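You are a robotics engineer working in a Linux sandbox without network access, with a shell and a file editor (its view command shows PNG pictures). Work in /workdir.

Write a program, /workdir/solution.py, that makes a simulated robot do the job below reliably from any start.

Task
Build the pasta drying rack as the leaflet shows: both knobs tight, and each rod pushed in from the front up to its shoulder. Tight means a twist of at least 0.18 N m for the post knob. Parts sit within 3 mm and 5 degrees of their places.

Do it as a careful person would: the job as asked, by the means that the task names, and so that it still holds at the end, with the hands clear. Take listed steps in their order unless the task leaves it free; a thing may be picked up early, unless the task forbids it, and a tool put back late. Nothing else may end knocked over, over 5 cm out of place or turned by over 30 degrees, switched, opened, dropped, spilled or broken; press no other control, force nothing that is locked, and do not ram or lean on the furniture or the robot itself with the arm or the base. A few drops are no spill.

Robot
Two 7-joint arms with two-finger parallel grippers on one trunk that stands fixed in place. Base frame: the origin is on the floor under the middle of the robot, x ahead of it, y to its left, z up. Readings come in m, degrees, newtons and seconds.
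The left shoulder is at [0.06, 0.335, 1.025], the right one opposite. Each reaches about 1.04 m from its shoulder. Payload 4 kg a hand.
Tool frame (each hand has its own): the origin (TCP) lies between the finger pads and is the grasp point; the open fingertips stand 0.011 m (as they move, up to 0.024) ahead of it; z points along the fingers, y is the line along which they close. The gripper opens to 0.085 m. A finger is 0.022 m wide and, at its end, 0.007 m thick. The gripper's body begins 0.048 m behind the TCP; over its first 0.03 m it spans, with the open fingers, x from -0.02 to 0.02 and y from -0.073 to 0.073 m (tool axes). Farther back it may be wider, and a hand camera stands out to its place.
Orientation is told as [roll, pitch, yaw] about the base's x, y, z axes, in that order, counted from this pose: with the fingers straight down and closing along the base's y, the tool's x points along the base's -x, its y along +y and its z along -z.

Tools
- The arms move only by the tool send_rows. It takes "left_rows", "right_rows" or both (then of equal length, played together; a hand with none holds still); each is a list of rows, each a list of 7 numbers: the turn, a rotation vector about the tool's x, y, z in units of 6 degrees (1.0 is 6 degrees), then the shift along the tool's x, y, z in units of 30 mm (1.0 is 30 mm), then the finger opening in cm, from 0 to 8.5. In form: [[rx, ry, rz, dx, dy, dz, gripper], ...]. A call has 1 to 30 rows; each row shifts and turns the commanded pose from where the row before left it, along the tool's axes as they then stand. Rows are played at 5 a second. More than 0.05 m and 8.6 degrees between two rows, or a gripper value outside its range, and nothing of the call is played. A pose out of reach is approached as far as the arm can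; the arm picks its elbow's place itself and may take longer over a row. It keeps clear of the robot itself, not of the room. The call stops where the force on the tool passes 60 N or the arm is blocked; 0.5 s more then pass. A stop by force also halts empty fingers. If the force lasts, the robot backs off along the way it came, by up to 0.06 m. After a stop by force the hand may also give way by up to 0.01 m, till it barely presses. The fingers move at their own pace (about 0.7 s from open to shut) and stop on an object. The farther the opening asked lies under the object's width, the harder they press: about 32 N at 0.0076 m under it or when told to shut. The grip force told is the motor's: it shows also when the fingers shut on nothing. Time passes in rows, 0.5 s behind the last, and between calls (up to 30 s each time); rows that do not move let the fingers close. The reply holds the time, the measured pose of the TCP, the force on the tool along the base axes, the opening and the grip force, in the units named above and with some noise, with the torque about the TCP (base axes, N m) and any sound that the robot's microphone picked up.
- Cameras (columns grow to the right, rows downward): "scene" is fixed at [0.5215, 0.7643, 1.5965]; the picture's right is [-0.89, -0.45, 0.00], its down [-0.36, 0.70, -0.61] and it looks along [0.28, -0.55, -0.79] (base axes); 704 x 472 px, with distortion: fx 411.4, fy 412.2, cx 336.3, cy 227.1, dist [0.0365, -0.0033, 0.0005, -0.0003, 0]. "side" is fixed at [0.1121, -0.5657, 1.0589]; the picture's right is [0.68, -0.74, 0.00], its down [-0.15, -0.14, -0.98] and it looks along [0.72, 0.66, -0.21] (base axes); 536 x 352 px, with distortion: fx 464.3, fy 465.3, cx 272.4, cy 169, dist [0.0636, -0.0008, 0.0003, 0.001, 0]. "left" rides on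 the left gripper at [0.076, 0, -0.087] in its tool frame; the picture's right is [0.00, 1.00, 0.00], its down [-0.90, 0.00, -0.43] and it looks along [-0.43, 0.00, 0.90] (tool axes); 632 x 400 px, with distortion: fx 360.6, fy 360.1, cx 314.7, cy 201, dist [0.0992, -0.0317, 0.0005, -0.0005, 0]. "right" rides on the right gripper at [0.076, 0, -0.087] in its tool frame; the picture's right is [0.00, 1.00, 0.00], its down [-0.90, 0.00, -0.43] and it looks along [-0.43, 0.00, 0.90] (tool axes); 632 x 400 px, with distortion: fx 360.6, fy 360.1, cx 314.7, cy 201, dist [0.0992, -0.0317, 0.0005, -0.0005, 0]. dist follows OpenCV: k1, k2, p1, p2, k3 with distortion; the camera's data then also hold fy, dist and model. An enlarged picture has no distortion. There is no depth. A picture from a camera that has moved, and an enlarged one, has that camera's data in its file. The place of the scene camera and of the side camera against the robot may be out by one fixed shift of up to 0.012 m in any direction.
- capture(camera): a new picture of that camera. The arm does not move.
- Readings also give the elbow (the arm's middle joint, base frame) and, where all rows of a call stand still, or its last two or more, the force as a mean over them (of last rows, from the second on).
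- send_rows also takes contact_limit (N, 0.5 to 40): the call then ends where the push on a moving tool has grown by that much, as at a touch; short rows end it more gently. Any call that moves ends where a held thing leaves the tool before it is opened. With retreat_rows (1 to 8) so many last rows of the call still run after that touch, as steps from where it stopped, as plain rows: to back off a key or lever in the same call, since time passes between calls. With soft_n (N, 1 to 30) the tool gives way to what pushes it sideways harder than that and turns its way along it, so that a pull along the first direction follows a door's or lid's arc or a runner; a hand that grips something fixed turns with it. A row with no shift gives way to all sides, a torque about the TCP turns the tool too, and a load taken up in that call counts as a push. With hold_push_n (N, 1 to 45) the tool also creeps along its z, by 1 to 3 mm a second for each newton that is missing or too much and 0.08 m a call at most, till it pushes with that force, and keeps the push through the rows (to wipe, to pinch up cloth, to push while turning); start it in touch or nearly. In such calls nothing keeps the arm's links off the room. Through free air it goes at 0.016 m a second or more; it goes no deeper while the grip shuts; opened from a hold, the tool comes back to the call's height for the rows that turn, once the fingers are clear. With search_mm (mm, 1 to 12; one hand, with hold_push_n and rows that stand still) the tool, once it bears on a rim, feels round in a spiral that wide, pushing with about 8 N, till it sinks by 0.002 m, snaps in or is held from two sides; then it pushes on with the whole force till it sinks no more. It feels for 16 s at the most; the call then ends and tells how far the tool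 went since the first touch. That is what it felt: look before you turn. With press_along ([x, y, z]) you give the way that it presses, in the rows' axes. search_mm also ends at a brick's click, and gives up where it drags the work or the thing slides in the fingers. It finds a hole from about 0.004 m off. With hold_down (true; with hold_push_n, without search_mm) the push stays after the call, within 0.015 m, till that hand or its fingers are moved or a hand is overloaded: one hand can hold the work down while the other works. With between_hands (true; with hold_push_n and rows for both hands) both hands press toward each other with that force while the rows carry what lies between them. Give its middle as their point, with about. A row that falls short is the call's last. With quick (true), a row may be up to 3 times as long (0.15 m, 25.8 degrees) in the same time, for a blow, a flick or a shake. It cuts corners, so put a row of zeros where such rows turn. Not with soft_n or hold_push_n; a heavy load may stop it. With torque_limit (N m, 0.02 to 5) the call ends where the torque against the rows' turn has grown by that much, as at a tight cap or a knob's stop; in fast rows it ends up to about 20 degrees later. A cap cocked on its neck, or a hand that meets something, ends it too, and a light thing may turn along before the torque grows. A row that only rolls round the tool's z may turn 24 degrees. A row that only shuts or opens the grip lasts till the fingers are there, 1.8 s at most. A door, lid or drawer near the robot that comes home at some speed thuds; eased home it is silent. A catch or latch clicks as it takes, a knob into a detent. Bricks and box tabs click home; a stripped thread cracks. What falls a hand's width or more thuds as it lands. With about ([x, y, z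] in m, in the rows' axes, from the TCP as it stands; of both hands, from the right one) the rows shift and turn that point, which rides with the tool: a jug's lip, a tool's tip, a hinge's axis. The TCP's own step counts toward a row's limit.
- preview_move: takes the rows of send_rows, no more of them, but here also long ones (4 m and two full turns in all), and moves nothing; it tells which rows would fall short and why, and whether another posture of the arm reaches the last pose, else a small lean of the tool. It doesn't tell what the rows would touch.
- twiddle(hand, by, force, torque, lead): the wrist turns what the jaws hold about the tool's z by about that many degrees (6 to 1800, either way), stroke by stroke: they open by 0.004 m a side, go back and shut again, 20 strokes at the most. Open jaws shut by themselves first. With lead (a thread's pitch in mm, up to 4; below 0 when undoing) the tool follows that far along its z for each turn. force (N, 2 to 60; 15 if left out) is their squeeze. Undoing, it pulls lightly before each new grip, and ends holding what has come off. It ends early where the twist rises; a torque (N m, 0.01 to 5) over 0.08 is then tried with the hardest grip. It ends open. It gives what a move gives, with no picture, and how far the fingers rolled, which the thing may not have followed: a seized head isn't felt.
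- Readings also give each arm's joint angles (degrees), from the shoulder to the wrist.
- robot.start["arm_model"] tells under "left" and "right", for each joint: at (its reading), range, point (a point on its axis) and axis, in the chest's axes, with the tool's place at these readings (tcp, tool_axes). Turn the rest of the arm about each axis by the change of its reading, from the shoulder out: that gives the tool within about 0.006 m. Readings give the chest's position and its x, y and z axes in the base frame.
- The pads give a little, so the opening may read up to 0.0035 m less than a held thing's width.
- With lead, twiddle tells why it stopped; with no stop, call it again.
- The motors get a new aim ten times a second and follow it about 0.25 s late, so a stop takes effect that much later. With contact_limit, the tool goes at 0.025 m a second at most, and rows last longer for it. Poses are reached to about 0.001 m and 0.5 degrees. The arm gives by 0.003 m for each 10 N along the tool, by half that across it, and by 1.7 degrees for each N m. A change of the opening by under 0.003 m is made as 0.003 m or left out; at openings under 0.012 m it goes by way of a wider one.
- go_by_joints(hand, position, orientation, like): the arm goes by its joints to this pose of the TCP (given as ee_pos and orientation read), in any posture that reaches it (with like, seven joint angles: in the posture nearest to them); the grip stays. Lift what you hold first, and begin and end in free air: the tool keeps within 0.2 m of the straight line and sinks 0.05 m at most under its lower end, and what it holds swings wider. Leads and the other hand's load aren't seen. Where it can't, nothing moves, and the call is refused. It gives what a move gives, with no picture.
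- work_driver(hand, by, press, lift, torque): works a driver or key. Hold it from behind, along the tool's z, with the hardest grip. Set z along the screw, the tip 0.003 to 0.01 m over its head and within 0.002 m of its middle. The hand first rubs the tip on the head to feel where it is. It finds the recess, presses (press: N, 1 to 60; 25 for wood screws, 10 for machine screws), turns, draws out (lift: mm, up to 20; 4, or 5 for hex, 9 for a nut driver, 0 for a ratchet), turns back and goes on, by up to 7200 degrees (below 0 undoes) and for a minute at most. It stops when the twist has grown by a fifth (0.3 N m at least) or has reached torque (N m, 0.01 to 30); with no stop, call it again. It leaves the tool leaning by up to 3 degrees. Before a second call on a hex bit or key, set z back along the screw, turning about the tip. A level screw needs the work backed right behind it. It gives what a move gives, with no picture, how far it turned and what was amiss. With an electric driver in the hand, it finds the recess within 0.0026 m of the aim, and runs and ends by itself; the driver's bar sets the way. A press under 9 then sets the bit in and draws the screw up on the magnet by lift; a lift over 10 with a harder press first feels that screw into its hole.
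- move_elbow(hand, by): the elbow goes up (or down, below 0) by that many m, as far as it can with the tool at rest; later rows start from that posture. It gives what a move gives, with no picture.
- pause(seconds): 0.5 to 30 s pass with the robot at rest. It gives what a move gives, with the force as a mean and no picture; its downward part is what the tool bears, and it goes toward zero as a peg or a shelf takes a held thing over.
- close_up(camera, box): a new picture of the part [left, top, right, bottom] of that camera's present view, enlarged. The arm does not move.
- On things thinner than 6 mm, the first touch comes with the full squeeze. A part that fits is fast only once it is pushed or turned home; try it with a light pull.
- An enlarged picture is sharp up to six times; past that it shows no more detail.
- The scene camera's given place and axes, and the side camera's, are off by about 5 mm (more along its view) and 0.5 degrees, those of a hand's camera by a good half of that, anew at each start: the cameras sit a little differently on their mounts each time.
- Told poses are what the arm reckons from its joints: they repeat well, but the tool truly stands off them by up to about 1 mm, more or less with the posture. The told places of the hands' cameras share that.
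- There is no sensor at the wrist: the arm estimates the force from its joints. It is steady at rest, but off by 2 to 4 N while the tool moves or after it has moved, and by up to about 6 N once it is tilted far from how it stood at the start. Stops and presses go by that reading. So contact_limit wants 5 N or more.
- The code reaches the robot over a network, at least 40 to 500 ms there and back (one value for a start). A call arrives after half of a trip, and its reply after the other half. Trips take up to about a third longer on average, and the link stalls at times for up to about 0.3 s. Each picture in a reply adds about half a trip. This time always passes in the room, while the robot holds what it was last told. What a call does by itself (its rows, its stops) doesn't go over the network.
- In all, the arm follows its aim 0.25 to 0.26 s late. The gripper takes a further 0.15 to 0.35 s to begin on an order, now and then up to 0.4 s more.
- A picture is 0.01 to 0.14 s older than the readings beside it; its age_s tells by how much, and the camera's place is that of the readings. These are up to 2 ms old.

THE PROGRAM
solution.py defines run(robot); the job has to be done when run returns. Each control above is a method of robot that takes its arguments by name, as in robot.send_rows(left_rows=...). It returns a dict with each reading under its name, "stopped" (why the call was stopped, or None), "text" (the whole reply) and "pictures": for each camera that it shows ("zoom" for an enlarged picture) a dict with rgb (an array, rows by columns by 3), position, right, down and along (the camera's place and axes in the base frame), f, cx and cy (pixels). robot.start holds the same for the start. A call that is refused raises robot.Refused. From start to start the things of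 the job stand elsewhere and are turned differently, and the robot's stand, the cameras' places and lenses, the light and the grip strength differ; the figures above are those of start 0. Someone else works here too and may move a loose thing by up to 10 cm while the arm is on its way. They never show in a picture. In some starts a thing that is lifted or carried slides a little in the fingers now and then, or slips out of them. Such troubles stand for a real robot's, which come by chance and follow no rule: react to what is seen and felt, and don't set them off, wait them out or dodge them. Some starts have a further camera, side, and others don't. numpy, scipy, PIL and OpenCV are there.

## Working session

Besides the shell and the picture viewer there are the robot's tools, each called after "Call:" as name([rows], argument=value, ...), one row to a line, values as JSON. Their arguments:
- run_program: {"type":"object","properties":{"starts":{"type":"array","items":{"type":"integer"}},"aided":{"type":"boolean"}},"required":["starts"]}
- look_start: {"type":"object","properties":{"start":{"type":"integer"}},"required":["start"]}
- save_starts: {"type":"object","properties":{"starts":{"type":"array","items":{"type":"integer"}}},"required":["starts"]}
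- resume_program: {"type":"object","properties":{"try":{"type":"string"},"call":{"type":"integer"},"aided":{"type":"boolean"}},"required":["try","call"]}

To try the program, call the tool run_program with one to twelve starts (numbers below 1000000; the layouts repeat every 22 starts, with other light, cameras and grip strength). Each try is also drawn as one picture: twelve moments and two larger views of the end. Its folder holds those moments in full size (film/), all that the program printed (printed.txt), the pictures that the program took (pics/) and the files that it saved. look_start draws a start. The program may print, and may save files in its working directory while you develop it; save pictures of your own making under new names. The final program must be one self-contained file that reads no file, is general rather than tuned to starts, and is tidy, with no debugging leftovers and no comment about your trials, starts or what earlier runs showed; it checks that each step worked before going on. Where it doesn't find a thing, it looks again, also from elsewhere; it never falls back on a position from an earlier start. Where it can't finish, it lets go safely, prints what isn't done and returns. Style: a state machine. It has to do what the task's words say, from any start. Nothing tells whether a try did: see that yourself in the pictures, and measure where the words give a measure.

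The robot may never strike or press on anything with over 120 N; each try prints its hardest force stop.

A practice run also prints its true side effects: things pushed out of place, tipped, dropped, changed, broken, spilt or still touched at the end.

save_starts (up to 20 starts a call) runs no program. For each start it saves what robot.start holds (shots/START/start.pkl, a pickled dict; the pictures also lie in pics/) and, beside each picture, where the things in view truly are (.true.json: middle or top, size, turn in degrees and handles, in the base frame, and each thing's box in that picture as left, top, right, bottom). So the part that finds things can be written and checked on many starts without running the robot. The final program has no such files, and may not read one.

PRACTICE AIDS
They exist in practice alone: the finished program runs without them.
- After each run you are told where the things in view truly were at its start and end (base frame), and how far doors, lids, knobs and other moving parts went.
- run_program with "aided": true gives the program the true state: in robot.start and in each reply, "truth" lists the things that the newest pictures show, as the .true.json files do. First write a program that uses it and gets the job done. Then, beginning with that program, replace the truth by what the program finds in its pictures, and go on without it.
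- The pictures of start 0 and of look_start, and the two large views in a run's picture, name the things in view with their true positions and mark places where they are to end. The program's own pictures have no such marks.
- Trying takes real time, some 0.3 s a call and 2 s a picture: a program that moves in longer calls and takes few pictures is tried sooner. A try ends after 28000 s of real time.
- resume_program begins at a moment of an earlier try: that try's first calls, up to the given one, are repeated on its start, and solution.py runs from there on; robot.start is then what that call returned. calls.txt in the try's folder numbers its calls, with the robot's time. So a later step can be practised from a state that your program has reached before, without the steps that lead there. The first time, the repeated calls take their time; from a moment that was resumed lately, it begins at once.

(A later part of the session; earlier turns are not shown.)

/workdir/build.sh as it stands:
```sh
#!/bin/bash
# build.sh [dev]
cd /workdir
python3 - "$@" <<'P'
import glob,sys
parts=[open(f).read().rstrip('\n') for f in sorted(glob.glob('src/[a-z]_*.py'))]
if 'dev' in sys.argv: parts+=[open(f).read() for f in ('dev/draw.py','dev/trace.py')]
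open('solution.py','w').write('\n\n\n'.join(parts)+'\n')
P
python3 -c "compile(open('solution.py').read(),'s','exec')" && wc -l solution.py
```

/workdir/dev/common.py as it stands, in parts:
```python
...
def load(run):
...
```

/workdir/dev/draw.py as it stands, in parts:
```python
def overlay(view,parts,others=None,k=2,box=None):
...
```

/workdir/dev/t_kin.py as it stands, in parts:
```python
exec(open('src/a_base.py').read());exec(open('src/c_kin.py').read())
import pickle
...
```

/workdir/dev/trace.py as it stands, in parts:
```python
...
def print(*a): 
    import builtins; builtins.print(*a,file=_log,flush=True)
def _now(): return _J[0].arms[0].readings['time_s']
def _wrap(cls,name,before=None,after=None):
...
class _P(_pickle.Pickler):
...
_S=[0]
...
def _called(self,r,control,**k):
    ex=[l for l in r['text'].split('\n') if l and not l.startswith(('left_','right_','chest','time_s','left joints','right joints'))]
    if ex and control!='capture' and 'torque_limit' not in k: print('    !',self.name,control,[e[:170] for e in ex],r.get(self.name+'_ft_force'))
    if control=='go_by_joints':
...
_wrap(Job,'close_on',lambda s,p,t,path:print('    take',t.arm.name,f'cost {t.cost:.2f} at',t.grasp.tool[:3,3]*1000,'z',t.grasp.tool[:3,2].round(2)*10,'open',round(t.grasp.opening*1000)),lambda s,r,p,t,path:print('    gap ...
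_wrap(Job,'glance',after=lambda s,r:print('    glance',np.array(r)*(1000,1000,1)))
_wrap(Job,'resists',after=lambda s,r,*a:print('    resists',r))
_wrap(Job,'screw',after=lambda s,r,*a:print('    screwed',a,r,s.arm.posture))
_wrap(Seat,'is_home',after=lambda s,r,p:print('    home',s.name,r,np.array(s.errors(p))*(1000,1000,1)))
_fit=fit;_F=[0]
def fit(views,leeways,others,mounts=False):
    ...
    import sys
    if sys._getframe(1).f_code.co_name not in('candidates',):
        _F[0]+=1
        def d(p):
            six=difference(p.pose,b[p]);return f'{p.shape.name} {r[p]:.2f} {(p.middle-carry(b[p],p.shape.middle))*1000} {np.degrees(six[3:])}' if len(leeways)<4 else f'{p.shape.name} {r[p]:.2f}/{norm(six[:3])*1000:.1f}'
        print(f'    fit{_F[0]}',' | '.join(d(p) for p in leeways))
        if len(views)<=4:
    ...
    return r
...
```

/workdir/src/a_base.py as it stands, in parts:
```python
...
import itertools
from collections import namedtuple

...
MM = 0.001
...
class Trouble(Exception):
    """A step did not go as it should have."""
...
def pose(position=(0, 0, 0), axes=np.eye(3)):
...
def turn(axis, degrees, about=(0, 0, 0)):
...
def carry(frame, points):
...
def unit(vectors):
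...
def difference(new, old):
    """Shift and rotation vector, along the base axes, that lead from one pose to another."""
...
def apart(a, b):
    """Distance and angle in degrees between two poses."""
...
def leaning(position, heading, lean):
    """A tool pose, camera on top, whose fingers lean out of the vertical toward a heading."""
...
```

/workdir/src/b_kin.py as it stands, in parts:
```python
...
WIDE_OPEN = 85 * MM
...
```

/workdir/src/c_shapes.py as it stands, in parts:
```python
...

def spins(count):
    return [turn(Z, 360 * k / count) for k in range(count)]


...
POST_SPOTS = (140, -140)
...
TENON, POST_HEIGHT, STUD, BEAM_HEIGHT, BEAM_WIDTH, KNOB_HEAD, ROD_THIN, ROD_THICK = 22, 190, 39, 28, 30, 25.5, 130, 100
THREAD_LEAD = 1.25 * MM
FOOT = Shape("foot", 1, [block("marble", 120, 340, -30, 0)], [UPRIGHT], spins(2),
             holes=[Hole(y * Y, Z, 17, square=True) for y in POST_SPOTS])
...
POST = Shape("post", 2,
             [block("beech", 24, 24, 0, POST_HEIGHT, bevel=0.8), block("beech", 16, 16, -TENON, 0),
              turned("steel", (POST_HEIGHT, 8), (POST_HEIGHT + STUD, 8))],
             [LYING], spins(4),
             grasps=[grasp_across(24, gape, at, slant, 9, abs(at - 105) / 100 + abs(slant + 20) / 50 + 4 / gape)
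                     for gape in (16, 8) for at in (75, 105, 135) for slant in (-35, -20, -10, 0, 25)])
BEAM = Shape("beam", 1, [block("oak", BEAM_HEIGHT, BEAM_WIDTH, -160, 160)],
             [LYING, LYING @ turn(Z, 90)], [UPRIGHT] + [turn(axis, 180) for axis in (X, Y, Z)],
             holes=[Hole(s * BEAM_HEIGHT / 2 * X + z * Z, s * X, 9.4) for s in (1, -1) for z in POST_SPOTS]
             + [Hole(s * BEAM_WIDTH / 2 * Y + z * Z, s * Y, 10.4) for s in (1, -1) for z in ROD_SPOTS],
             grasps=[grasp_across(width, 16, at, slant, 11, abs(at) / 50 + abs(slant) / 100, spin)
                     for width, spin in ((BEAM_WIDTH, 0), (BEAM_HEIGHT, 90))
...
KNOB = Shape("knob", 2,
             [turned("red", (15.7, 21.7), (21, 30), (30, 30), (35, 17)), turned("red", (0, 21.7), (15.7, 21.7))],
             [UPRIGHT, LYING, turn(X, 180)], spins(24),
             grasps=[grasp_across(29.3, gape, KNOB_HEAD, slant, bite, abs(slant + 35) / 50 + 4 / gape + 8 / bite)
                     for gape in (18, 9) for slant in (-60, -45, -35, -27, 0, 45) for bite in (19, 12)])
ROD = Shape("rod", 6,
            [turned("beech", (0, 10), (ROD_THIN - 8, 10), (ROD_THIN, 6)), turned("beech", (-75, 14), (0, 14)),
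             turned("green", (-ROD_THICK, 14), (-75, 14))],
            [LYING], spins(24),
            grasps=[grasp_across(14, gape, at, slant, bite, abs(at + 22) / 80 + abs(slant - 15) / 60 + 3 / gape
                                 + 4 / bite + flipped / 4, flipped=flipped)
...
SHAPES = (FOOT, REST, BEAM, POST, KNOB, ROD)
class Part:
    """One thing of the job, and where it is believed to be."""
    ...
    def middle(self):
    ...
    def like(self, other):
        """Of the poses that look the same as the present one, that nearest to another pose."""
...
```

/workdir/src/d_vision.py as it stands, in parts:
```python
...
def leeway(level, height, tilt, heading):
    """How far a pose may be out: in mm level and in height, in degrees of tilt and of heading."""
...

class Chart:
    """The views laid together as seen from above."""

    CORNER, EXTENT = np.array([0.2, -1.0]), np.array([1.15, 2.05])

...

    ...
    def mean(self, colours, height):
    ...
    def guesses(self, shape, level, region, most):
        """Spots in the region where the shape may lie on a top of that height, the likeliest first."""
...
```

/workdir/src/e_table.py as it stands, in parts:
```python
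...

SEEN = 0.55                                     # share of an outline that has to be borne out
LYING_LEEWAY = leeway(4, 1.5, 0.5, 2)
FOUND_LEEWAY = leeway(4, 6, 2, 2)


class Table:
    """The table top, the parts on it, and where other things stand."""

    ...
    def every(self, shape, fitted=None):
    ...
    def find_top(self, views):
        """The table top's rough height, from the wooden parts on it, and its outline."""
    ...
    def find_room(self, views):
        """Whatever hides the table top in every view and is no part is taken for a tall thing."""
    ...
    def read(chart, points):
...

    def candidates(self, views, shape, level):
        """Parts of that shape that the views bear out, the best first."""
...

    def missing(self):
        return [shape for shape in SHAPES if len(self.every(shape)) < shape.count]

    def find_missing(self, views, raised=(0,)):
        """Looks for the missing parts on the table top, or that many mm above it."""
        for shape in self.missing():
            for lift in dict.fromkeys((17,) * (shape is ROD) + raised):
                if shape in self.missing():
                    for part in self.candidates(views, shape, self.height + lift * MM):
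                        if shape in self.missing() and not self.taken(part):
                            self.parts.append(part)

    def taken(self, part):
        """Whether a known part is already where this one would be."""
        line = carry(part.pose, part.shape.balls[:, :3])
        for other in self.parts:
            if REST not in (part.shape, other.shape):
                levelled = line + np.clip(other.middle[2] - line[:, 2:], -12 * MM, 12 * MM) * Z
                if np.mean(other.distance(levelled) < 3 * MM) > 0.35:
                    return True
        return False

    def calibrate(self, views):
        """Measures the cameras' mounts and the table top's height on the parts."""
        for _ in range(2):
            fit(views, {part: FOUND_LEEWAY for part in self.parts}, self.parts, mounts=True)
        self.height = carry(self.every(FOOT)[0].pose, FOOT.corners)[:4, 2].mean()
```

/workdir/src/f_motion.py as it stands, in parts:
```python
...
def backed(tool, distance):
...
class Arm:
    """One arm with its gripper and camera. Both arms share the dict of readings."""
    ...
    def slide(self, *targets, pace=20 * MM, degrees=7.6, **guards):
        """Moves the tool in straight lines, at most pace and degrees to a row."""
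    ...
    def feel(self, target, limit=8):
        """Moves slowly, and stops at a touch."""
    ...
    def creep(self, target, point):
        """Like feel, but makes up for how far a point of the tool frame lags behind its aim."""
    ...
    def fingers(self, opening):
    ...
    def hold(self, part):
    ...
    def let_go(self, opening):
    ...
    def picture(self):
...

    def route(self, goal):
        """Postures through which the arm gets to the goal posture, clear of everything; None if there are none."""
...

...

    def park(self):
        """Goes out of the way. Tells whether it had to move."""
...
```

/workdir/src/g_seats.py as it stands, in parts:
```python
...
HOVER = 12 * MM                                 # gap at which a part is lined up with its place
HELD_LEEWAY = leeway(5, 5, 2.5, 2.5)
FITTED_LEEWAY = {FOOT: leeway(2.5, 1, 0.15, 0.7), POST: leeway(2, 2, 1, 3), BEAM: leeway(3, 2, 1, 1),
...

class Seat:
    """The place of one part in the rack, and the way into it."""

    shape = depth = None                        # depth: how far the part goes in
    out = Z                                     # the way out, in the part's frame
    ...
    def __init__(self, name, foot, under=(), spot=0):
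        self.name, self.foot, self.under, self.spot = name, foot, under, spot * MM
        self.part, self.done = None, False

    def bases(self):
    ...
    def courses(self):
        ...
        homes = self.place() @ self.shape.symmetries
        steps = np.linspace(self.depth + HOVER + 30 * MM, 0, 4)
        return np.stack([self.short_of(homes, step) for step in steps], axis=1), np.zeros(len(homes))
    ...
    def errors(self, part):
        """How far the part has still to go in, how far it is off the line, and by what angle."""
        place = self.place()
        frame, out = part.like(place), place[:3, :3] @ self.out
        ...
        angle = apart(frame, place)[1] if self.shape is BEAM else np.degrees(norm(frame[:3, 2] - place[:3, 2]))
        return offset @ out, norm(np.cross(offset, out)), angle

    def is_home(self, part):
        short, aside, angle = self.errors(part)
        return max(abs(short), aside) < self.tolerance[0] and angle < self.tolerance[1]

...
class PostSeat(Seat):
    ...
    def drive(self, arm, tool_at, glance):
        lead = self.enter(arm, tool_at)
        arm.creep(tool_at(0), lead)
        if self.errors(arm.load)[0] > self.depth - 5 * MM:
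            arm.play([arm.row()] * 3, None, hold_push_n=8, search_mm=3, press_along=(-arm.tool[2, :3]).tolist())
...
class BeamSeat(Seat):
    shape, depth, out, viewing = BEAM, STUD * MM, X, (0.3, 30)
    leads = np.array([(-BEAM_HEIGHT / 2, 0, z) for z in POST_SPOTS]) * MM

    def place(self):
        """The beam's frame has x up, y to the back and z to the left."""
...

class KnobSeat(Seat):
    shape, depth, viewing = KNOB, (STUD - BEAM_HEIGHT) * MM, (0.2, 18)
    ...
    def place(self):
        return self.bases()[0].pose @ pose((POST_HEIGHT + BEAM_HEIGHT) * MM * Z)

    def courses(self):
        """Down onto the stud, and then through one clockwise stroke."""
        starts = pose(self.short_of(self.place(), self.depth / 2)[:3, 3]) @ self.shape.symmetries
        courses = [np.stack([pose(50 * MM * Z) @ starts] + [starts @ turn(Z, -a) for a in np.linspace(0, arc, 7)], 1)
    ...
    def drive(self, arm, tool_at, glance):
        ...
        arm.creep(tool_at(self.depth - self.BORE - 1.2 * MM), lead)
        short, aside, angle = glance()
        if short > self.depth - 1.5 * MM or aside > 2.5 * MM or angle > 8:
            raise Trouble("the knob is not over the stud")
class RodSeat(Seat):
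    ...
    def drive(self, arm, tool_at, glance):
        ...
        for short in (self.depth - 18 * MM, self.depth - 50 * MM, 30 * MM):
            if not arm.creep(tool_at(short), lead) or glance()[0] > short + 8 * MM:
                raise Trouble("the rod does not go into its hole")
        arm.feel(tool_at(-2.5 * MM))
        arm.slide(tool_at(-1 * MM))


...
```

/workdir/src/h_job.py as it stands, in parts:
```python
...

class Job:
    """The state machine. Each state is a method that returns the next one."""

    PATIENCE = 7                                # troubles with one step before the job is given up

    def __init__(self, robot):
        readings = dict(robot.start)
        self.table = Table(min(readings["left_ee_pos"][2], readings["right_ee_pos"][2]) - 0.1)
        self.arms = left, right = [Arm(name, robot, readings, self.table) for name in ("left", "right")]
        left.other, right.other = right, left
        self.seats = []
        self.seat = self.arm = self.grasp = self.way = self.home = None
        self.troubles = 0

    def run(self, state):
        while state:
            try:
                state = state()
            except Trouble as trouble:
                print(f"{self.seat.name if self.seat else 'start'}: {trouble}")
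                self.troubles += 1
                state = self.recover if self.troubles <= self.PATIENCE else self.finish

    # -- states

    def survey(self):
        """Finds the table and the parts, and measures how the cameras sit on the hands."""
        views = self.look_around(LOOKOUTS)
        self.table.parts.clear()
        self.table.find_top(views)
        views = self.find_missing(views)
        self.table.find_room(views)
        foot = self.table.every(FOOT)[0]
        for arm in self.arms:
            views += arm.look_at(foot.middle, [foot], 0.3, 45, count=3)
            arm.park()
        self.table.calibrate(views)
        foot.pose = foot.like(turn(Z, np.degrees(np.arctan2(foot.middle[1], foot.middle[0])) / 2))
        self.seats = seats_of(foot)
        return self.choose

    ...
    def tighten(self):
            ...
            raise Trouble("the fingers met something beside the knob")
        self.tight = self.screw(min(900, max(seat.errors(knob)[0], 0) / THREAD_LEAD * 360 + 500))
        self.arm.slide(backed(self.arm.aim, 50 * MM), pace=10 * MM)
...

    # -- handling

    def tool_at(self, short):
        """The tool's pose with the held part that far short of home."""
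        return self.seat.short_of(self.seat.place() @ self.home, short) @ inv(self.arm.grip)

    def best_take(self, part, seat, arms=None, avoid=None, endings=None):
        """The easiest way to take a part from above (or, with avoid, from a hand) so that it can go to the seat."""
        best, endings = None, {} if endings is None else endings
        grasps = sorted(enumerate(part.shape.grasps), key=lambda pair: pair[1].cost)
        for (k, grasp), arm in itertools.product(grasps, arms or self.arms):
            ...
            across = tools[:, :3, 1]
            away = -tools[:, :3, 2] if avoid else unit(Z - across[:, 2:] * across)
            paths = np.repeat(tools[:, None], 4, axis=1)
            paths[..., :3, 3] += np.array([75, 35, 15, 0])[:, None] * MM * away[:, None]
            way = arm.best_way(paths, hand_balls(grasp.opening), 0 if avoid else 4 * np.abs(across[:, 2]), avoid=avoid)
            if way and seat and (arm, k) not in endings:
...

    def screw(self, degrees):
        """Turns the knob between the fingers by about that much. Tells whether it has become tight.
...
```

Call:
resume_program(try="020_start8", call=115)

```text
start 8: the program ran to its end; ended at 395 s after 120 calls; force stops 0; side effects: pr beam is still touched; picture: runs/022_start8/film.png
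truly, at the start (base frame, m): pasta rack foot middle [0.67, -0.011, 0.755], turned -95.0 degrees; rack post middle [0.622, 0.309, 0.752], turned -84.0 degrees; rack post middle [0.559, 0.384, 0.752], turned -93.0 degrees; cross beam middle [0.612, 0.251, 0.754], turned 0.0 degrees; drying rod middle [0.524, -0.234, 0.764], turned -90.0 degrees; drying rod middle [0.525, -0.27, 0.764], turned -90.0 degrees; drying rod middle [0.525, -0.306, 0.764], turned -90.0 degrees; drying rod middle [0.525, -0.342, 0.764], turned -90.0 degrees; drying rod middle [0.525, -0.378, 0.764], turned -90.0 degrees; drying rod middle [0.594, -0.526, 0.747], turned 140.0 degrees; post knob middle [0.549, 0.13, 0.757], turned -117.0 degrees; post knob middle [0.51, 0.029, 0.757], turned 5.0 degrees; rod rest middle [0.52, -0.323, 0.752], turned -90.0 degrees; leaflet middle [0.921, 0.059, 0.873], turned -99.0 degrees
truly, at the end (base frame, m): pasta rack foot middle [0.67, -0.011, 0.755], turned -95.0 degrees; rack post middle [0.658, -0.15, 0.874], turned 175.0 degrees; rack post middle [0.682, 0.129, 0.874], turned 175.0 degrees; cross beam middle [0.67, -0.012, 1.003], turned 85.0 degrees; drying rod middle [0.524, -0.234, 0.764], turned -90.0 degrees; drying rod middle [0.525, -0.27, 0.764], turned -90.0 degrees; drying rod middle [0.525, -0.306, 0.764], turned -90.0 degrees; drying rod middle [0.525, -0.342, 0.764], turned -90.0 degrees; drying rod middle [0.525, -0.378, 0.764], turned -90.0 degrees; drying rod middle [0.594, -0.526, 0.747], turned 140.0 degrees; post knob middle [0.549, 0.13, 0.757], turned -117.0 degrees; post knob middle [0.51, 0.029, 0.757], turned 5.0 degrees; leaflet middle [0.921, 0.059, 0.873], turned -99.0 degrees; rod rest middle [0.52, -0.323, 0.752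], turned -90.0 degrees
```

```bash
cd /workdir && grep -v '^    fit' $(ls -d runs/*|tail -1)/log.txt | cut -c1-220
```

```text
    ! right send_rows ["stopped in row 5 (right hand): the force on the tool changed by as much as was asked; the commanded pose now lies on the row's line, as far along as the tool got"] [-0.8, 1.8, 1.8]
5 (0, 0) False F [-0.7, 2.5, 1.7] [-0.12, -0.42, -0.11] lag [ 0.1 -0.2  0. ]
    glance [18.6  1.2  4.2]
    glance [29.5  1.6  0.5]
2 (0, 0) True F [-1.2, -0.4, 0.9] [-0.25, -0.5, 0.11] lag [-0.2 -1.1  0.5]
    glance [2.8 0.4 0.5]
    glance [30.5  1.4  0.5]
5 (0, 1.5) True F [-2.2, 0.2, -1.1] [-0.08, -0.56, 0.02] lag [ 0.  -1.2 -0.1]
    glance [2.3 0.5 0.4]
    glance [30.8  1.4  0.5]
5 (0, -1.5) True F [-1.0, -0.3, 0.4] [-0.46, -0.48, 0.04] lag [-0.2 -1.3  0.8]
    glance [3.  0.2 0.4]
    glance [30.1  1.6  0.4]
    ! right send_rows ["stopped in row 4 (right hand): the force on the tool changed by as much as was asked; the commanded pose now lies on the row's line, as far along as the tool got"] [-1.4, -1.3, 0.3]
5 (1.5, 0) False F [-0.8, -1.8, 1.3] [0.16, -0.33, -0.07] lag [-0.4 -0.7  0.2]
    glance [29.   1.3  0.2]
    glance [30.5  1.7  0.7]
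    ! right send_rows ["stopped in row 4 (right hand): the force on the tool changed by as much as was asked; the commanded pose now lies on the row's line, as far along as the tool got"] [-1.2, 0.0, 1.3]
5 (-1.5, 0) False F [-1.2, -0.3, 0.9] [-0.04, -0.4, -0.04] lag [ 0.1 -0.4  0.3]
    glance [29.   1.9  0.4]
    glance [30.6  1.6  0.3]
2 (0, 3) True F [-0.3, -1.4, -0.4] [0.0, -0.42, 0.31] lag [-0.5 -0.2  0.6]
    glance [3.  0.8 0.4]
    glance [31.   1.6  0.4]
2 (0, -3) True F [-1.0, 0.3, -0.2] [-0.36, -0.38, 0.12] lag [-0.5  0.   1.5]
    glance [3.5 0.7 0.4]
    glance [31.9  1.6  0.4]
    ! right send_rows ["stopped in row 5 (right hand): the force on the tool changed by as much as was asked; the commanded pose now lies on the row's line, as far along as the tool got"] [-2.0, 0.4, 0.5]
2 (3, 0) False F [-1.9, 0.4, 0.5] [-0.14, -0.52, -0.1] lag [-0.1  0.   0. ]
    glance [28.8  1.2  0.3]
    glance [29.3  1.1  0.1]
    ! right send_rows ["stopped in row 5 (right hand): the force on the tool changed by as much as was asked; the commanded pose now lies on the row's line, as far along as the tool got"] [-0.7, 0.2, 0.2]
2 (-3, 0) False F [-1.6, -1.9, 2.7] [-0.08, -0.45, -0.08] lag [-0.1 -0.1  0. ]
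    glance [29.4  2.7  0.2]
    glance [29.6  1.3  0.6]
    ! right send_rows ["stopped in row 3 (right hand): the force on the tool changed by as much as was asked; the commanded pose now lies on the row's line, as far along as the tool got"] [-0.7, -1.1, 1.4]
5 (0, 3) False F [-0.9, -1.2, 1.2] [0.04, -0.44, 0.09] lag [-0.1  0.   0.1]
    glance [28.9  0.7  0.5]
    glance [30.1  1.3  0.6]
    ! right send_rows ["stopped in row 6 (right hand): the force on the tool changed by as much as was asked; the commanded pose now lies on the row's line, as far along as the tool got"] [-0.6, -1.4, 1.2]
5 (0, -3) False F [0.5, -2.5, 1.1] [0.03, -0.26, 0.14] lag [-1.   0.  -0.1]
    glance [17.   1.5  4.8]
    glance [29.7  2.   0. ]
    ! right send_rows ["stopped in row 3 (right hand): the force on the tool changed by as much as was asked; the commanded pose now lies on the row's line, as far along as the tool got"] [-1.7, -0.5, 1.2]
5 (3, 0) False F [-1.6, -0.4, 1.2] [-0.17, -0.51, -0.11] lag [ 0.  -0.2  0. ]
    glance [28.8  0.9  0.1]
    glance [29.5  1.7  0.5]
    ! right send_rows ["stopped in row 4 (right hand): the force on the tool changed by as much as was asked; the commanded pose now lies on the row's line, as far along as the tool got"] [0.5, 0.1, 1.5]
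5 (-3, 0) False F [0.2, -0.8, 1.6] [0.19, -0.38, 0.01] lag [ 0.4 -0.2  0.1]
    glance [29.3  2.9  0.3]
    glance [30.4  1.4  0.9]
```

```bash
cd /workdir && python3 - <<'E'
s=open('src/g_seats.py').read()
s=s.replace('''

class Seat:
''','''

# How a part is off its place: still to go in, off the line, the angle, and still to go in for each lead.
Errors = namedtuple("Errors", "short aside angle leads")


class Seat:
''',1)
s=s.replace('''        """How far the part has still to go in, how far it is off the line, and by what angle."""
''','')
s=s.replace('''        return offset @ out, norm(np.cross(offset, out)), angle
''','''        leads = (carry(frame, self.leads) - carry(place, self.leads)) @ out
        return Errors(offset @ out, norm(np.cross(offset, out)), angle, leads)
''')
s=s.replace("        short, aside, angle = self.errors(part)\n","        short, aside, angle, _ = self.errors(part)\n")
s=s.replace("        short, aside, angle = glance()\n","        short, aside, angle, _ = glance()\n")
a=s.index("        lead = self.enter(arm, tool_at)\n        arm.creep(tool_at(self.depth - 11 * MM), lead)");b=s.index("class KnobSeat")
s=s[:a]+'''        """Each stud has a step at the end of its thread. An end that rests there is lifted and set down anew."""
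        lead = self.enter(arm, tool_at)
        arm.creep(tool_at(self.ABOVE), lead)
        ends = glance().leads
        if ends.max() > self.depth - 3 * MM:
            raise Trouble("the beam is not on both studs")
        for sideways in np.diff(spiral(30, 0.45 * MM), axis=0, prepend=0):
            lifted = np.where(ends < self.STEP - MM, self.BELOW, self.ABOVE)
            self.set_ends(arm, lifted - ends)
            arm.slide(pose(sideways) @ arm.aim)
            self.set_ends(arm, self.BELOW - lifted)
            ends = glance().leads
            if ends.max() < self.STEP - MM:
                self.set_ends(arm, ends.min() - ends)
                self.set_ends(arm, np.full(2, MM - ends.min()))
                return
        raise Trouble("the beam does not slide down the studs")

    def set_ends(self, arm, rises):
        place = self.place()
        tilt = np.degrees((rises[0] - rises[1]) / np.ptp(self.leads[:, 2]))
        arm.slide(pose(rises.mean() * Z) @ turn(place[:3, 1], tilt, arm.load.middle) @ arm.aim,
                  pace=2 * MM, degrees=0.5, contact_limit=8)


'''+s[b:]
s=s.replace('''    leads = np.array([(-BEAM_HEIGHT / 2, 0, z) for z in POST_SPOTS]) * MM
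''','''    leads = np.array([(-BEAM_HEIGHT / 2, 0, z) for z in POST_SPOTS]) * MM
    ABOVE, STEP, BELOW = (BEAM_HEIGHT + np.array([3, 0, -4])) * MM
''')
open('src/g_seats.py','w').write(s)
s=open('src/a_base.py').read()
s+='''

def spiral(count, spacing):
    """Level offsets that spread evenly from the middle outward."""
    steps = np.arange(count)
    return spacing * np.sqrt(steps)[:, None] * np.c_[np.cos(2.4 * steps), np.sin(2.4 * steps), 0 * steps]
'''
open('src/a_base.py','w').write(s)
s=open('dev/trace.py').read()
s=s.replace("np.array(r)*(1000,1000,1)","_E(r)").replace("np.array(s.errors(p))*(1000,1000,1)","_E(s.errors(p))").replace("def _now()","def _E(e): return np.r_[e[0]*1e3,e[1]*1e3,e[2],e[3]*1e3 if len(e[3])>1 else []]\ndef _now()")
s=s.replace("[e[:170] for e in ex]","[e[:110] for e in ex]")
open('dev/trace.py','w').write(s)
E
cat > dev/x1.py <<'E'
def experiment(job,name):
    arm,seat=job.arm,job.seat
    P=seat.place()
    for off in [(0,0),(0,1.2),(0,-1.2),(1.2,0),(-1.2,0),(1,1),(-1,-1),(-1,1),(1,-1),(0,0)]:
        sh=pose((off[0]*P[:3,1]+off[1]*P[:3,2])*MM)
        print('OFF',off,_now())
        def gl():
            print('      at',(inv(P)@np.r_[arm.load.middle,1])[:3]*1000,end='') if 0 else print('      at',(inv(P)@np.r_[arm.load.middle,1])[:3]*1000);return job.glance()
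        try: seat.drive(arm,lambda s:sh@job.tool_at(s),gl)
        except Trouble as t: print(t)
        gl()
        arm.slide(job.tool_at(seat.depth+7*MM),pace=4*MM)
E
./resume.py 020_start8 15 dev/x1.py
```

```text
try 020_start8 call -1 None
```

Call:
resume_program(try="020_start8", call=115)

```text
start 8: the program ran to its end; ended at 436 s after 167 calls; force stops 0; side effects: pr beam is still touched; picture: runs/023_start8/film.png
truly, at the start (base frame, m): pasta rack foot middle [0.67, -0.011, 0.755], turned -95.0 degrees; rack post middle [0.622, 0.309, 0.752], turned -84.0 degrees; rack post middle [0.559, 0.384, 0.752], turned -93.0 degrees; cross beam middle [0.612, 0.251, 0.754], turned 0.0 degrees; drying rod middle [0.524, -0.234, 0.764], turned -90.0 degrees; drying rod middle [0.525, -0.27, 0.764], turned -90.0 degrees; drying rod middle [0.525, -0.306, 0.764], turned -90.0 degrees; drying rod middle [0.525, -0.342, 0.764], turned -90.0 degrees; drying rod middle [0.525, -0.378, 0.764], turned -90.0 degrees; drying rod middle [0.594, -0.526, 0.747], turned 140.0 degrees; post knob middle [0.549, 0.13, 0.757], turned -117.0 degrees; post knob middle [0.51, 0.029, 0.757], turned 5.0 degrees; rod rest middle [0.52, -0.323, 0.752], turned -90.0 degrees; leaflet middle [0.921, 0.059, 0.873], turned -99.0 degrees
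truly, at the end (base frame, m): pasta rack foot middle [0.67, -0.011, 0.755], turned -95.0 degrees; rack post middle [0.658, -0.15, 0.873], turned 174.0 degrees; rack post middle [0.682, 0.129, 0.873], turned 175.0 degrees; cross beam middle [0.669, -0.011, 1.02], turned 85.0 degrees; drying rod middle [0.524, -0.234, 0.764], turned -90.0 degrees; drying rod middle [0.525, -0.27, 0.764], turned -90.0 degrees; drying rod middle [0.525, -0.306, 0.764], turned -90.0 degrees; drying rod middle [0.525, -0.342, 0.764], turned -90.0 degrees; drying rod middle [0.525, -0.378, 0.764], turned -90.0 degrees; drying rod middle [0.594, -0.526, 0.747], turned 140.0 degrees; post knob middle [0.549, 0.13, 0.757], turned -117.0 degrees; post knob middle [0.51, 0.029, 0.757], turned 5.0 degrees; leaflet middle [0.921, 0.059, 0.873], turned -99.0 degrees; rod rest middle [0.52, -0.323, 0.752], turned -90.0 degrees
```

```bash
cd /workdir && grep -v '^    fit' $(ls -d runs/*|tail -1)/log.txt | grep -v '^    !' | cut -c1-220 | tr '\n' ' ' | sed 's/OFF/\nOFF/g; s/  */ /g'
```

```text
OFF (0, 0) 279.6 at [30.8 -0.1 0.6] glance [31.4 1.2 0.1 31.3 31.5] at [23. 0.1 1. ] glance [23.9 0.9 0.2 23.8 24. ] at [ 0.6 -0.5 0.6] glance [2. 1. 0.4 1.9 2.1] 
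OFF (0, 1.2) 296.1 at [31.2 -0.1 1.5] glance [32.1 0.9 0.1 32.1 32.1] at [23. -0.5 1.9] glance [23.7 1.3 0.1 23.7 23.8] at [ 1.3 -0.8 1.5] glance [2.3 1.1 0.4 2.3 2.2] 
OFF (0, -1.2) 312.4 at [31. -0.3 -1.1] glance [31.5 1.4 0.1 31.5 31.5] at [23.6 -0.3 -0.7] glance [24.4 1.1 2. 29.2 19.7] at [23.1 -1. -0.4] glance [23.8 1.5 0.6 22.5 25.2] at [ 0.3 -0.9 -0.9] glance [1.5 0.7 0.1 1.5 1.4] 
OFF (1.2, 0) 333.0 at [31.1 1. -0.1] glance [32.1 0.4 1.3 35.2 29. ] at [28.3 1.5 0.3] glance [28.9 0.5 0.1 29. 28.9] at [28.3 1.1 1.4] glance [29.1 0.4 0.2 29.1 29. ] at [28.4 1.4 0.6] glance [28.9 0.4 0.1 28.9 28.8] at [28.2 2. 1.6] glance [28.9 0.8 0.2 28.9 28.9] at [23.7 0.9 -0. ] glance [24.2 0.4 1.9 19.6 28.8] at [23.7 2.8 -0.8] glance [23.6 0.3 2.1 18.4 28.7] at [23.3 1.4 1.5] glance [24.2 0.4 0.4 24.7 23.6] at [0.4 1. 0.9] glance [1.5 1.6 0.4 1.6 1.5] 
OFF (-1.2, 0) 375.5 at [31. -1.1 -0.5] glance [31.9 1.7 2.9 24.8 39.1] the beam is not on both studs at [31. -1.1 -0.5] glance [31.4 2. 3. 24.2 38.7] 
OFF (1, 1) 382.0 at [31. 1.2 0.7] glance [31.5 1. 2.9 24.4 38.7] the beam is not on both studs at [31. 1.2 0.7] glance [31.7 1.1 2.9 24.5 38.9] 
OFF (-1, -1) 388.9 at [31.4 -0.4 -1.8] glance [31.7 1.7 2.9 24.7 38.8] the beam is not on both studs at [31.4 -0.4 -1.8] glance [31.7 1.8 2.9 24.7 38.7] 
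OFF (-1, 1) 395.6 at [31.3 -0.8 1.1] glance [32.3 1.7 1.4 28.9 35.7] at [22.2 -0.8 1.4] glance [23. 1.8 0.3 22.5 23.6] at [ 0.9 -0.3 1. ] glance [2. 1.2 0.3 1.7 2.3] 
OFF (1, -1) 412.2 at [31.4 0.3 -0.8] glance [31.8 0.5 1.6 28. 35.7] at [23.7 0.3 -0.9] glance [24.4 0.7 0.2 24.6 24.1] at [ 0.7 0.4 -1.6] glance [1.7 0.7 0.3 2. 1.4] 
OFF (0, 0) 429.0 at [32. 0.2 0.3] glance [32.9 1. 1.4 29.4 36.3] the beam is not on both studs at [32. 0.2 0.3] glance [32.5 0.8 1.4 29.1 36. ] 
```

```bash
cd /workdir
python3 - <<'E'
s=open('src/h_job.py').read()
a=s.index('class Job:');b=s.index('    # -- handling')
s=s[:a]+'''class Job:
    """The state machine. Each state is a method that returns the next one."""

    PATIENCE = 14                               # how often a state may come up for one seat

    def __init__(self, robot):
        readings = dict(robot.start)
        self.table = Table(min(readings["left_ee_pos"][2], readings["right_ee_pos"][2]) - 0.1)
        self.arms = left, right = [Arm(name, robot, readings, self.table) for name in ("left", "right")]
        left.other, right.other = right, left
        self.seats, self.seat = [], None
        self.arm, self.grasp, self.way = left, None, None       # the working arm, its grasp, its way to the seat
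        self.visits = Counter()

    def run(self, state):
        while state:
            self.visits[self.seat, state.__name__] += 1
            if self.visits[self.seat, state.__name__] > self.PATIENCE:
                state = self.finish
            try:
                state = state()
            except Trouble as trouble:
                print(f"{self.seat.name if self.seat else 'rack'}: {trouble}")
                state = self.recover

    # -- states

    def survey(self):
        """Finds the table and the parts, and measures how the cameras sit on the hands."""
        views = self.look_around(LOOKOUTS)
        self.table.parts.clear()
        self.table.find_top(views)
        views = self.find_missing(views)
        self.table.find_room(views)
        foot = self.table.every(FOOT)[0]
        for arm in self.arms:
            views += arm.look_at(foot.middle, [foot], 0.3, 45, count=3)
            arm.park()
        self.table.calibrate(views)
        foot.pose = foot.like(turn(Z, np.degrees(np.arctan2(foot.middle[1], foot.middle[0])) / 2))
        self.seats = seats_of(foot)
        return self.choose

    def choose(self):
        self.seat = next((seat for seat in self.seats if not seat.done), None)
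        if self.seat is None:
            return self.inspect
        return self.verify if self.seat.part else self.pick

    def pick(self):
        """Takes a part for the seat, after a look at it from close by."""
        parts = sorted(self.table.every(self.seat.shape, fitted=False),
                       key=lambda part: norm(part.middle - self.seat.place()[:3, 3]))
        for seat, part in itertools.product((self.seat, None), parts):
            take = self.best_take(part, seat)
            if take:
                break
        else:
            raise Trouble(f"there is no {self.seat.shape.name} that the fingers get round")
        arm, before = take.arm, part.pose
        arm.begin(take.way)
        arm.fingers(WIDE_OPEN)
        if part in self.table.refresh([arm.picture()]):
            raise Trouble(f"the {part.shape.name} is no longer where it was")
        distance, angle = apart(part.pose, before)
        if distance > 4 * MM or angle > 3:
            return self.pick
        self.close_on(part, take, part.pose @ inv(before) @ take.way.path)
        if self.seat.holds(part):
            self.draw_out()
        else:
            arm.slide(pose(12 * MM * Z) @ arm.aim, pace=4 * MM)
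            arm.slide(pose(50 * MM * Z) @ arm.aim)
        self.find_load([arm.picture()])
        return self.bring

    def bring(self):
        """Carries the part near its place, if the hand can put it in as it holds it."""
        arm = self.arm
        self.way = self.seat.way(arm, inv(arm.grip), self.grasp.opening, arm.load, haste=0.2)
        if self.way is None:
            return self.regrasp
        arm.begin(self.way)
        return self.line_up

    def regrasp(self):
        """Hands the part over, or lays it down, so that it can be taken in a way that serves."""
        if self.arm.load.shape is BEAM and self.hand_over():
            return self.bring
        self.put_down(self.seat)
        return self.pick

    def line_up(self):
        """Lets the part hover before its place, and measures the one against the other from three sides."""
        arm, seat, part = self.arm, self.seat, self.arm.load
        self.find_load([self.watch(), arm.picture()])
        distance, angle = apart(self.tool_at(seat.depth + STAND_OFF), arm.tool)
        if distance > 20 * MM or angle > 6:
            return self.bring
        arm.feel(self.tool_at(seat.depth + HOVER))
        views = [arm.other.picture()]
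        views += [self.watch(unlike=views), arm.picture()]
        if not self.table.measure(views, [part] + seat.bases(), part):
            raise Trouble(f"the {part.shape.name} is not seen before its place")
        arm.hold(part)
        distance, angle = apart(self.tool_at(seat.depth + HOVER), arm.tool)
        return self.insert if distance < 6 * MM and angle < 3 else self.bring

    def insert(self):
        arm, seat, part = self.arm, self.seat, self.arm.load
        try:
            seat.drive(arm, self.tool_at, self.glance)
        except Trouble:
            if arm.load:
                self.draw_out()
            raise
        seat.take(part)
        if seat.shape is KNOB:
            arm.load = None
            self.screw(720)
        arm.let_go(self.grasp.opening)
        arm.slide(backed(arm.aim, 50 * MM), pace=10 * MM)
        return self.verify

    def verify(self):
        """Looks whether the part sits in its place; if it does not seem to, again from other sides."""
        seat, part = self.seat, self.seat.part
        parts = [part] + seat.bases()
        sits = seat.is_home if seat.fast else seat.holds
        if not (self.table.measure([arm.picture() for arm in self.arms], parts) and sits(part)
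                or self.table.measure(self.look_at_seat(), parts, part) and sits(part)):
            seat.take(None)
            raise Trouble(f"the {part.shape.name} does not sit in its place")
        part.pose, seat.done = part.like(seat.place()), seat.fast
        return self.choose if seat.done else self.tighten

    def tighten(self):
        seat, knob = self.seat, self.seat.part
        takes = [Take(way.cost + grasp.cost, arm, grasp, way) for arm in self.arms for grasp in KNOB.grasps[:8:2]
                 for way in [seat.way(arm, grasp.tool, grasp.opening, knob)] if way]
        if not takes:
            raise Trouble("no hand reaches the knob")
        _, self.arm, self.grasp, self.way = min(takes, key=lambda take: take.cost)
        self.arm.begin(self.way)
        self.arm.fingers(self.grasp.opening)
        start = self.way.path[1] @ inv(self.grasp.tool)
        if not self.arm.feel(pose(knob.pose[:3, 3], start[:3, :3]) @ self.grasp.tool):
            raise Trouble("the fingers met something beside the knob")
        seat.fast = self.screw(min(900, max(seat.errors(knob).short, 0) / THREAD_LEAD * 360 + 500))
        self.arm.slide(backed(self.arm.aim, 50 * MM), pace=10 * MM)
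        return self.verify

    def inspect(self):
        """A last look at the whole rack. A rod that has worked its way out is put in again."""
        parts = [seat.part for seat in self.seats] + self.table.every(FOOT)
        tops = [seat.place()[:3, 3] for seat in self.seats if seat.shape is KNOB]
        views = []
        for arm in self.arms:
            arm.other.park()
            views += arm.look_at(tops, parts, 0.34, 45, count=2, unlike=views)
        if not self.table.measure(views, parts):
            print("The last look does not show all parts of the rack.")
        for seat in self.seats:
            seat.done = seat.is_home(seat.part)
        undone = {seat.shape for seat in self.seats if not seat.done}
        return self.choose if undone == {ROD} else self.finish

    def recover(self):
        """After a trouble: tries again with the part in hand, or else takes stock of everything."""
        for arm in self.arms:
            arm.back_off()
        if not self.seats:
            return self.survey
        if self.arm.load and self.visits[self.seat, "recover"] % 3:
            return self.bring
        if self.arm.load:
            self.put_down()
        self.take_stock()
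        return self.choose

    def finish(self):
        for arm in sorted(self.arms, key=lambda arm: arm.load is None):
            try:
                if arm.load:
                    self.set_aside()
                arm.back_off()
                arm.park()
            except Trouble as trouble:
                print(f"end: {trouble}")
        undone = [seat.name for seat in self.seats if not seat.done] if self.seats else ["the whole rack"]
        print(f"Not done: {', '.join(undone)}." if undone else "The rack is built.")

    # -- looking

    def look_around(self, lookouts):
        views = []
        for arm in self.arms:
            arm.other.park()
            side = arm.linkage.side
            for ahead, outward, heading, lean in lookouts:
                tool = leaning(arm.linkage.shoulder + (ahead, side * outward, 0.1), side * heading, lean)
                if arm.can_stand(tool):
                    arm.travel(tool)
                    arm.fingers(WIDE_OPEN)
                    views.append(arm.picture())
        return views

    def find_missing(self, views):
        """Looks for the missing parts in the views, and then from elsewhere."""
        self.table.find_missing(views)
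        if self.table.missing():
            views = views + self.look_around(MORE_LOOKOUTS)
            self.table.find_missing(views, raised=(0, 15, 30))
        if not self.table.every(FOOT):
            raise Trouble("the foot is not found")
        return views

    def take_stock(self):
        """Brings all parts up to date. A part that is not on the table may have stayed in its seat."""
        table, foot, seat = self.table, self.seats[0].foot, self.seat
        views = self.look_around(LOOKOUTS)
        for part in table.refresh(views):
            table.parts.remove(part)
        if seat and not seat.part and seat.shape in table.missing() and foot in table.parts:
            depths = np.arange(0, seat.depth, 10 * MM)
            table.adopt(self.look_at_seat(), seat.shape, [seat.short_of(seat.place(), depth) for depth in depths])
        self.find_missing(views)
        table.move_rack(foot)

    def look_at_seat(self):
        seat, views = self.seat, []
        subjects = seat.bases() + [seat.part]
        for arm in self.arms:
            arm.other.park()
            views += arm.look_at(seat.marks(), subjects, *seat.viewing, unlike=views)
        return views

    def watch(self, unlike=()):
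        """A picture of the held part and its place, taken by the other hand from where it may stay."""
        arm, seat = self.arm, self.seat
        views = arm.other.look_at(seat.marks(), [arm.load] + seat.bases(), *seat.viewing,
                                  avoid=arm.sweep(self.way), unlike=unlike)
        if not views:
            raise Trouble("the other hand finds no place to watch from")
        return views[0]

    def find_load(self, views):
        """Finds the held part in the views, even if it has slid or swung in the fingers."""
        arm, part = self.arm, self.arm.load
        others = [other for other in self.table.parts if other.fitted]
        pad, across = carry(arm.tool, 10 * MM * Z), arm.tool[:3, 1]
        best, frame = fitted_alone(views, part.shape, part.pose, HELD_LEEWAY, others)
        for swing, slide in [(s * a, 0) for a in (7, 14, 22, 31, 42, 55, 70) for s in (1, -1)] + [
                (0, s * d) for d in (12, 24, 38, 54, 72) for s in (1, -1)]:
            if best < (0.7 if swing else 0.93):
                guess = turn(across, swing, pad) @ part.pose if swing else frame @ pose(slide * MM * Z)
                support, found = fitted_alone(views, part.shape, guess, HELD_LEEWAY, others)
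                if support > best + 0.04:
                    best, frame = support, found
        if best > SEEN:
            part.pose = frame
            arm.hold(part)

    def glance(self):
        """The errors of the held part as both cameras show it now; what is believed stays as it is."""
        parts = [self.arm.load] + self.seat.bases()
        views = [arm.picture() for arm in self.arms]
        before = [part.pose for part in parts]
        if not self.table.measure(views, parts, self.arm.load):
            raise Trouble(f"the {self.seat.shape.name} is not seen going in")
        errors = self.seat.errors(self.arm.load)
        for part, frame in zip(parts, before):
            part.pose = frame
        return errors

'''+s[b:]
s=s.replace('''        return self.seat.short_of(self.seat.place() @ self.home, short) @ inv(self.arm.grip)
''','''        symmetries = self.seat.shape.symmetries
        home = self.seat.place() @ symmetries[self.way.index % len(symmetries)]
        return self.seat.short_of(home, short) @ inv(self.arm.grip)

    def draw_out(self):
        arm, seat = self.arm, self.seat
        arm.slide(seat.short_of(arm.aim, seat.depth + STAND_OFF - seat.errors(arm.load).short), pace=4 * MM)
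''')
s=s.replace('''        """The easiest way to take a part from above (or, with avoid, from a hand) so that it can go to the seat."""
        best, endings = None, {} if endings is None else endings
''','''        """The easiest way to take a part so that it can go to the seat. A lying part is taken from above."""
        best, endings = None, {} if endings is None else endings
        lying = part.middle[2] < self.table.height + 80 * MM
''')
s=s.replace("away = -tools[:, :3, 2] if avoid else unit(Z - across[:, 2:] * across)","away = unit(Z - across[:, 2:] * across) if lying else -tools[:, :3, 2]")
s=s.replace("0 if avoid else 4 * np.abs(across[:, 2]), avoid=avoid)","4 * np.abs(across[:, 2]) * lying, avoid=avoid)")
s=s.replace('''    def screw(self, degrees):''','''    def set_aside(self):
        """Lets go of the held part on a free spot or, failing that, on whatever is under it."""
        arm = self.arm
        try:
            self.put_down()
        except Trouble:
            if arm.load:
                height = carry(arm.load.pose, arm.load.shape.corners)[:, 2].min() - self.table.height
                arm.feel(pose(-height * Z) @ arm.aim, limit=5)
                arm.let_go(self.grasp.opening)

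    def screw(self, degrees):''')
s=s.replace("seat.errors(knob)[0]","seat.errors(knob).short")
open('src/h_job.py','w').write(s)

s=open('src/a_base.py').read()
s=s.replace("from collections import namedtuple","from collections import Counter, namedtuple")
open('src/a_base.py','w').write(s)

s=open('src/g_seats.py').read()
a=s.index("HELD_LEEWAY =");b=s.index("# How a part is off")
s=s[:a]+"STAND_OFF = 42 * MM                             # gap at which it is first looked at\n\n"+s[b:]
s=s.replace("self.depth + HOVER + 30 * MM","self.depth + STAND_OFF")
s=s.replace("        self.part, self.done = None, False\n","""        self.part, self.done, self.fast = None, False, False

    def take(self, part):
        \"\"\"Notes which part, if any, is in this place. A knob is not fast till it has been tightened.\"\"\"
        (part or self.part).fitted = part is not None
        self.part, self.fast = part, self.shape is not KNOB
""")
s=s.replace("    def is_home(self, part):",'''    def holds(self, part):
        """Whether the part is some way in."""
        short, aside, angle, _ = self.errors(part)
        return -5 * MM < short < self.depth and aside < 5 * MM and angle < 10

    def is_home(self, part):''')
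s=s.replace("self.errors(arm.load)[0]","self.errors(arm.load).short")
s=s.replace("""        return self.bases()[0].pose @ pose((POST_HEIGHT + BEAM_HEIGHT) * MM * Z)
""","""        return pose(carry(self.bases()[0].pose, (POST_HEIGHT + BEAM_HEIGHT) * MM * Z), self.foot.pose[:3, :3])
""")
s=s.replace("pose(self.short_of(self.place(), self.depth / 2)[:3, 3]) @ self.shape.symmetries","self.short_of(self.place(), self.depth / 2) @ self.shape.symmetries")
s=s.replace("""            if not arm.creep(tool_at(short), lead) or glance()[0] > short + 8 * MM:
                raise Trouble("the rod does not go into its hole")
        arm.feel(tool_at(-2.5 * MM))
        arm.slide(tool_at(-1 * MM))
""","""            if not arm.creep(tool_at(short), lead):
                raise Trouble("the rod has met something")
            seen = glance().short
            if seen > short + 8 * MM:
                raise Trouble("the rod does not go into its hole")
        arm.feel(tool_at(short - seen - 2.5 * MM))
        arm.slide(tool_at(short - seen - 1 * MM))
""")
open('src/g_seats.py','w').write(s)

s=open('src/d_vision.py').read()
s=s.replace('''

class Chart:''','''

def fitted_alone(views, shape, frame, play, others):
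    """The support for a part of that shape near a pose, and the pose that fits best. The views stay as they are."""
    part, nudges = Part(shape, frame), [view.nudge for view in views]
    support = fit(views, {part: play}, others)[part]
    for view, nudge in zip(views, nudges):
        view.nudge = nudge
    return support, part.pose


class Chart:''')
open('src/d_vision.py','w').write(s)

s=open('src/e_table.py').read()
s=s.replace('''SEEN = 0.55                                     # share of an outline that has to be borne out
''','''SEEN = 0.55                                     # share of an outline that has to be borne out to find a part
STILL_SEEN = 0.42                               # and to confirm one
''')
s=s.replace('''FOUND_LEEWAY = leeway(4, 6, 2, 2)
''','''FOUND_LEEWAY = leeway(4, 6, 2, 2)
HELD_LEEWAY = leeway(5, 5, 2.5, 2.5)
FITTED_LEEWAY = {FOOT: leeway(2.5, 1, 0.15, 0.7), POST: leeway(2, 2, 1, 3), BEAM: leeway(3, 2, 1, 1),
                 KNOB: leeway(2, 3, 1, 1), ROD: leeway(3, 2, 1, 1)}
''')
a=s.index("    def candidates(");b=s.index("    def taken(")
s=s[:a]+'''    def missing(self):
        return [shape for shape in SHAPES if len(self.every(shape)) < shape.count]

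    def adopt(self, views, shape, frames):
        """Adds missing parts of that shape, where the views bear out one of the poses."""
        standing = [part for part in self.parts if part.fitted]
        found = [fitted_alone(views, shape, frame, FOUND_LEEWAY, standing) for frame in frames]
        for support, frame in sorted(found, key=lambda pair: -pair[0]):
            if support > SEEN and shape in self.missing() and not self.taken(Part(shape, frame)):
                self.parts.append(Part(shape, frame))

    def find_missing(self, views, raised=(0,)):
        """Looks for the missing parts on the table top, or that many mm above it; for rods first on their rest."""
        chart = Chart(views, [part for part in self.parts if part.fitted])
        for shape in self.missing():
            for lift in (17,) * (shape is ROD) + raised:
                if shape in self.missing():
                    spots = chart.guesses(shape, self.height + lift * MM, self.inside > -10 * MM, shape.count + 3)
                    self.adopt(views, shape, [spot @ lie for spot in spots for lie in shape.lies()])

    def refresh(self, views):
        """Brings the loose parts up to date with the views. Returns those that are not seen where they were."""
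        before = {part: part.pose for part in self.parts if not part.fitted}
        support = fit(views, {part: FITTED_LEEWAY[FOOT] if part.shape is FOOT else LYING_LEEWAY for part in before},
                      self.parts)
        unseen = [part for part in before if support[part] < STILL_SEEN]
        for part in unseen:
            part.pose = before[part]
        return unseen

    def measure(self, views, parts, free=None):
        """Brings parts of the rack, and a freer one, up to date with the views, if these show them all."""
        before = {part: part.pose for part in parts}
        support = fit(views, {part: HELD_LEEWAY if part is free else FITTED_LEEWAY[part.shape] for part in parts},
                      self.parts)
        if min(support.values()) < STILL_SEEN:
            for part in parts:
                part.pose = before[part]
        return min(support.values()) >= STILL_SEEN

    def move_rack(self, foot):
        """If the foot has been found anew, the old one takes its place, with all that stands on it."""
        (found,) = self.every(FOOT)
        shift = found.like(foot.pose) @ inv(foot.pose)
        self.parts[self.parts.index(found)] = foot
        for part in self.parts:
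            if part.fitted or part is foot:
                part.pose = shift @ part.pose

'''+s[b:]
open('src/e_table.py','w').write(s)

s=open('src/c_shapes.py').read()
s=s.replace('''

def spins(count):''','''
    def lies(self):
        """The poses that are hard to tell apart from above."""
        return [turn(Z, heading) @ stance for stance in self.stances
                for heading in (range(0, 360, 30) if self is KNOB and abs(stance[2, 2]) < 0.5
                                else (0, 180) if self is POST else (0,))]


def spins(count):''')
open('src/c_shapes.py','w').write(s)

s=open('src/f_motion.py').read()
s=s.replace('''    def route(self, goal):''','''    def can_stand(self, tool):
        posture = self.easiest(tool, self.posture)
        return posture is not None and self.room([posture])[0] > 15 * MM

    def route(self, goal):''')
s=s.replace('''    def park(self):''','''    def back_off(self):
        """Draws an empty hand back from whatever it is close to."""
        if not self.load and self.room([self.posture])[0] < 12 * MM:
            self.feel(backed(self.aim, 40 * MM))

    def park(self):''')
open('src/f_motion.py','w').write(s)

s=open('dev/trace.py').read()
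s=s.replace("not in('candidates',)","not in('fitted_alone',)")
s=s.replace("if len(leeways)<4 else f'{p.shape.name} {r[p]:.2f}/{norm(six[:3])*1000:.1f}'","if len(leeways)<4 else f'{p.shape.name} {r[p]:.2f}/{norm(six[:3])*1000:.1f}'").replace("' | '.join(d(p) for p in leeways))","' | '.join(d(p) for p in leeways if r[p]>0 or len(leeways)<4))")
s=s.replace("_fit=fit;_F=[0]","""def _fl0(s,v): s._g=s.arm.grip
def _fl1(s,r,v):
    six=difference(s.arm.grip,s._g);p=s.arm.load;sup=fitted_alone(v,p.shape,p.pose,HELD_LEEWAY*.01,[o for o in s.table.parts if o.fitted])[0];_F[0]+=1
    print(f'    load{_F[0]} {sup:.2f}',(carry(s.arm.grip,p.shape.middle)-carry(s._g,p.shape.middle))*1e3,np.degrees(six[3:]))
    cv2.imwrite(f'fit{_F[0]}.jpg',np.hstack([overlay(x,[p],s.table.parts,k=1) for x in v]))
_wrap(Job,'find_load',_fl0,_fl1)
def _ad0(s,*a): s._n=len(s.parts)
def _ad1(s,r,*a):
    if _S[0]>1: print('    adopted',[(p.shape.name,p.middle*1e3) for p in s.parts[s._n:]])
_wrap(Table,'adopt',_ad0,_ad1)
_fit=fit;_F=[0]""")
open('dev/trace.py','w').write(s)
E
./build.sh dev
```

```text
1812 solution.py
```

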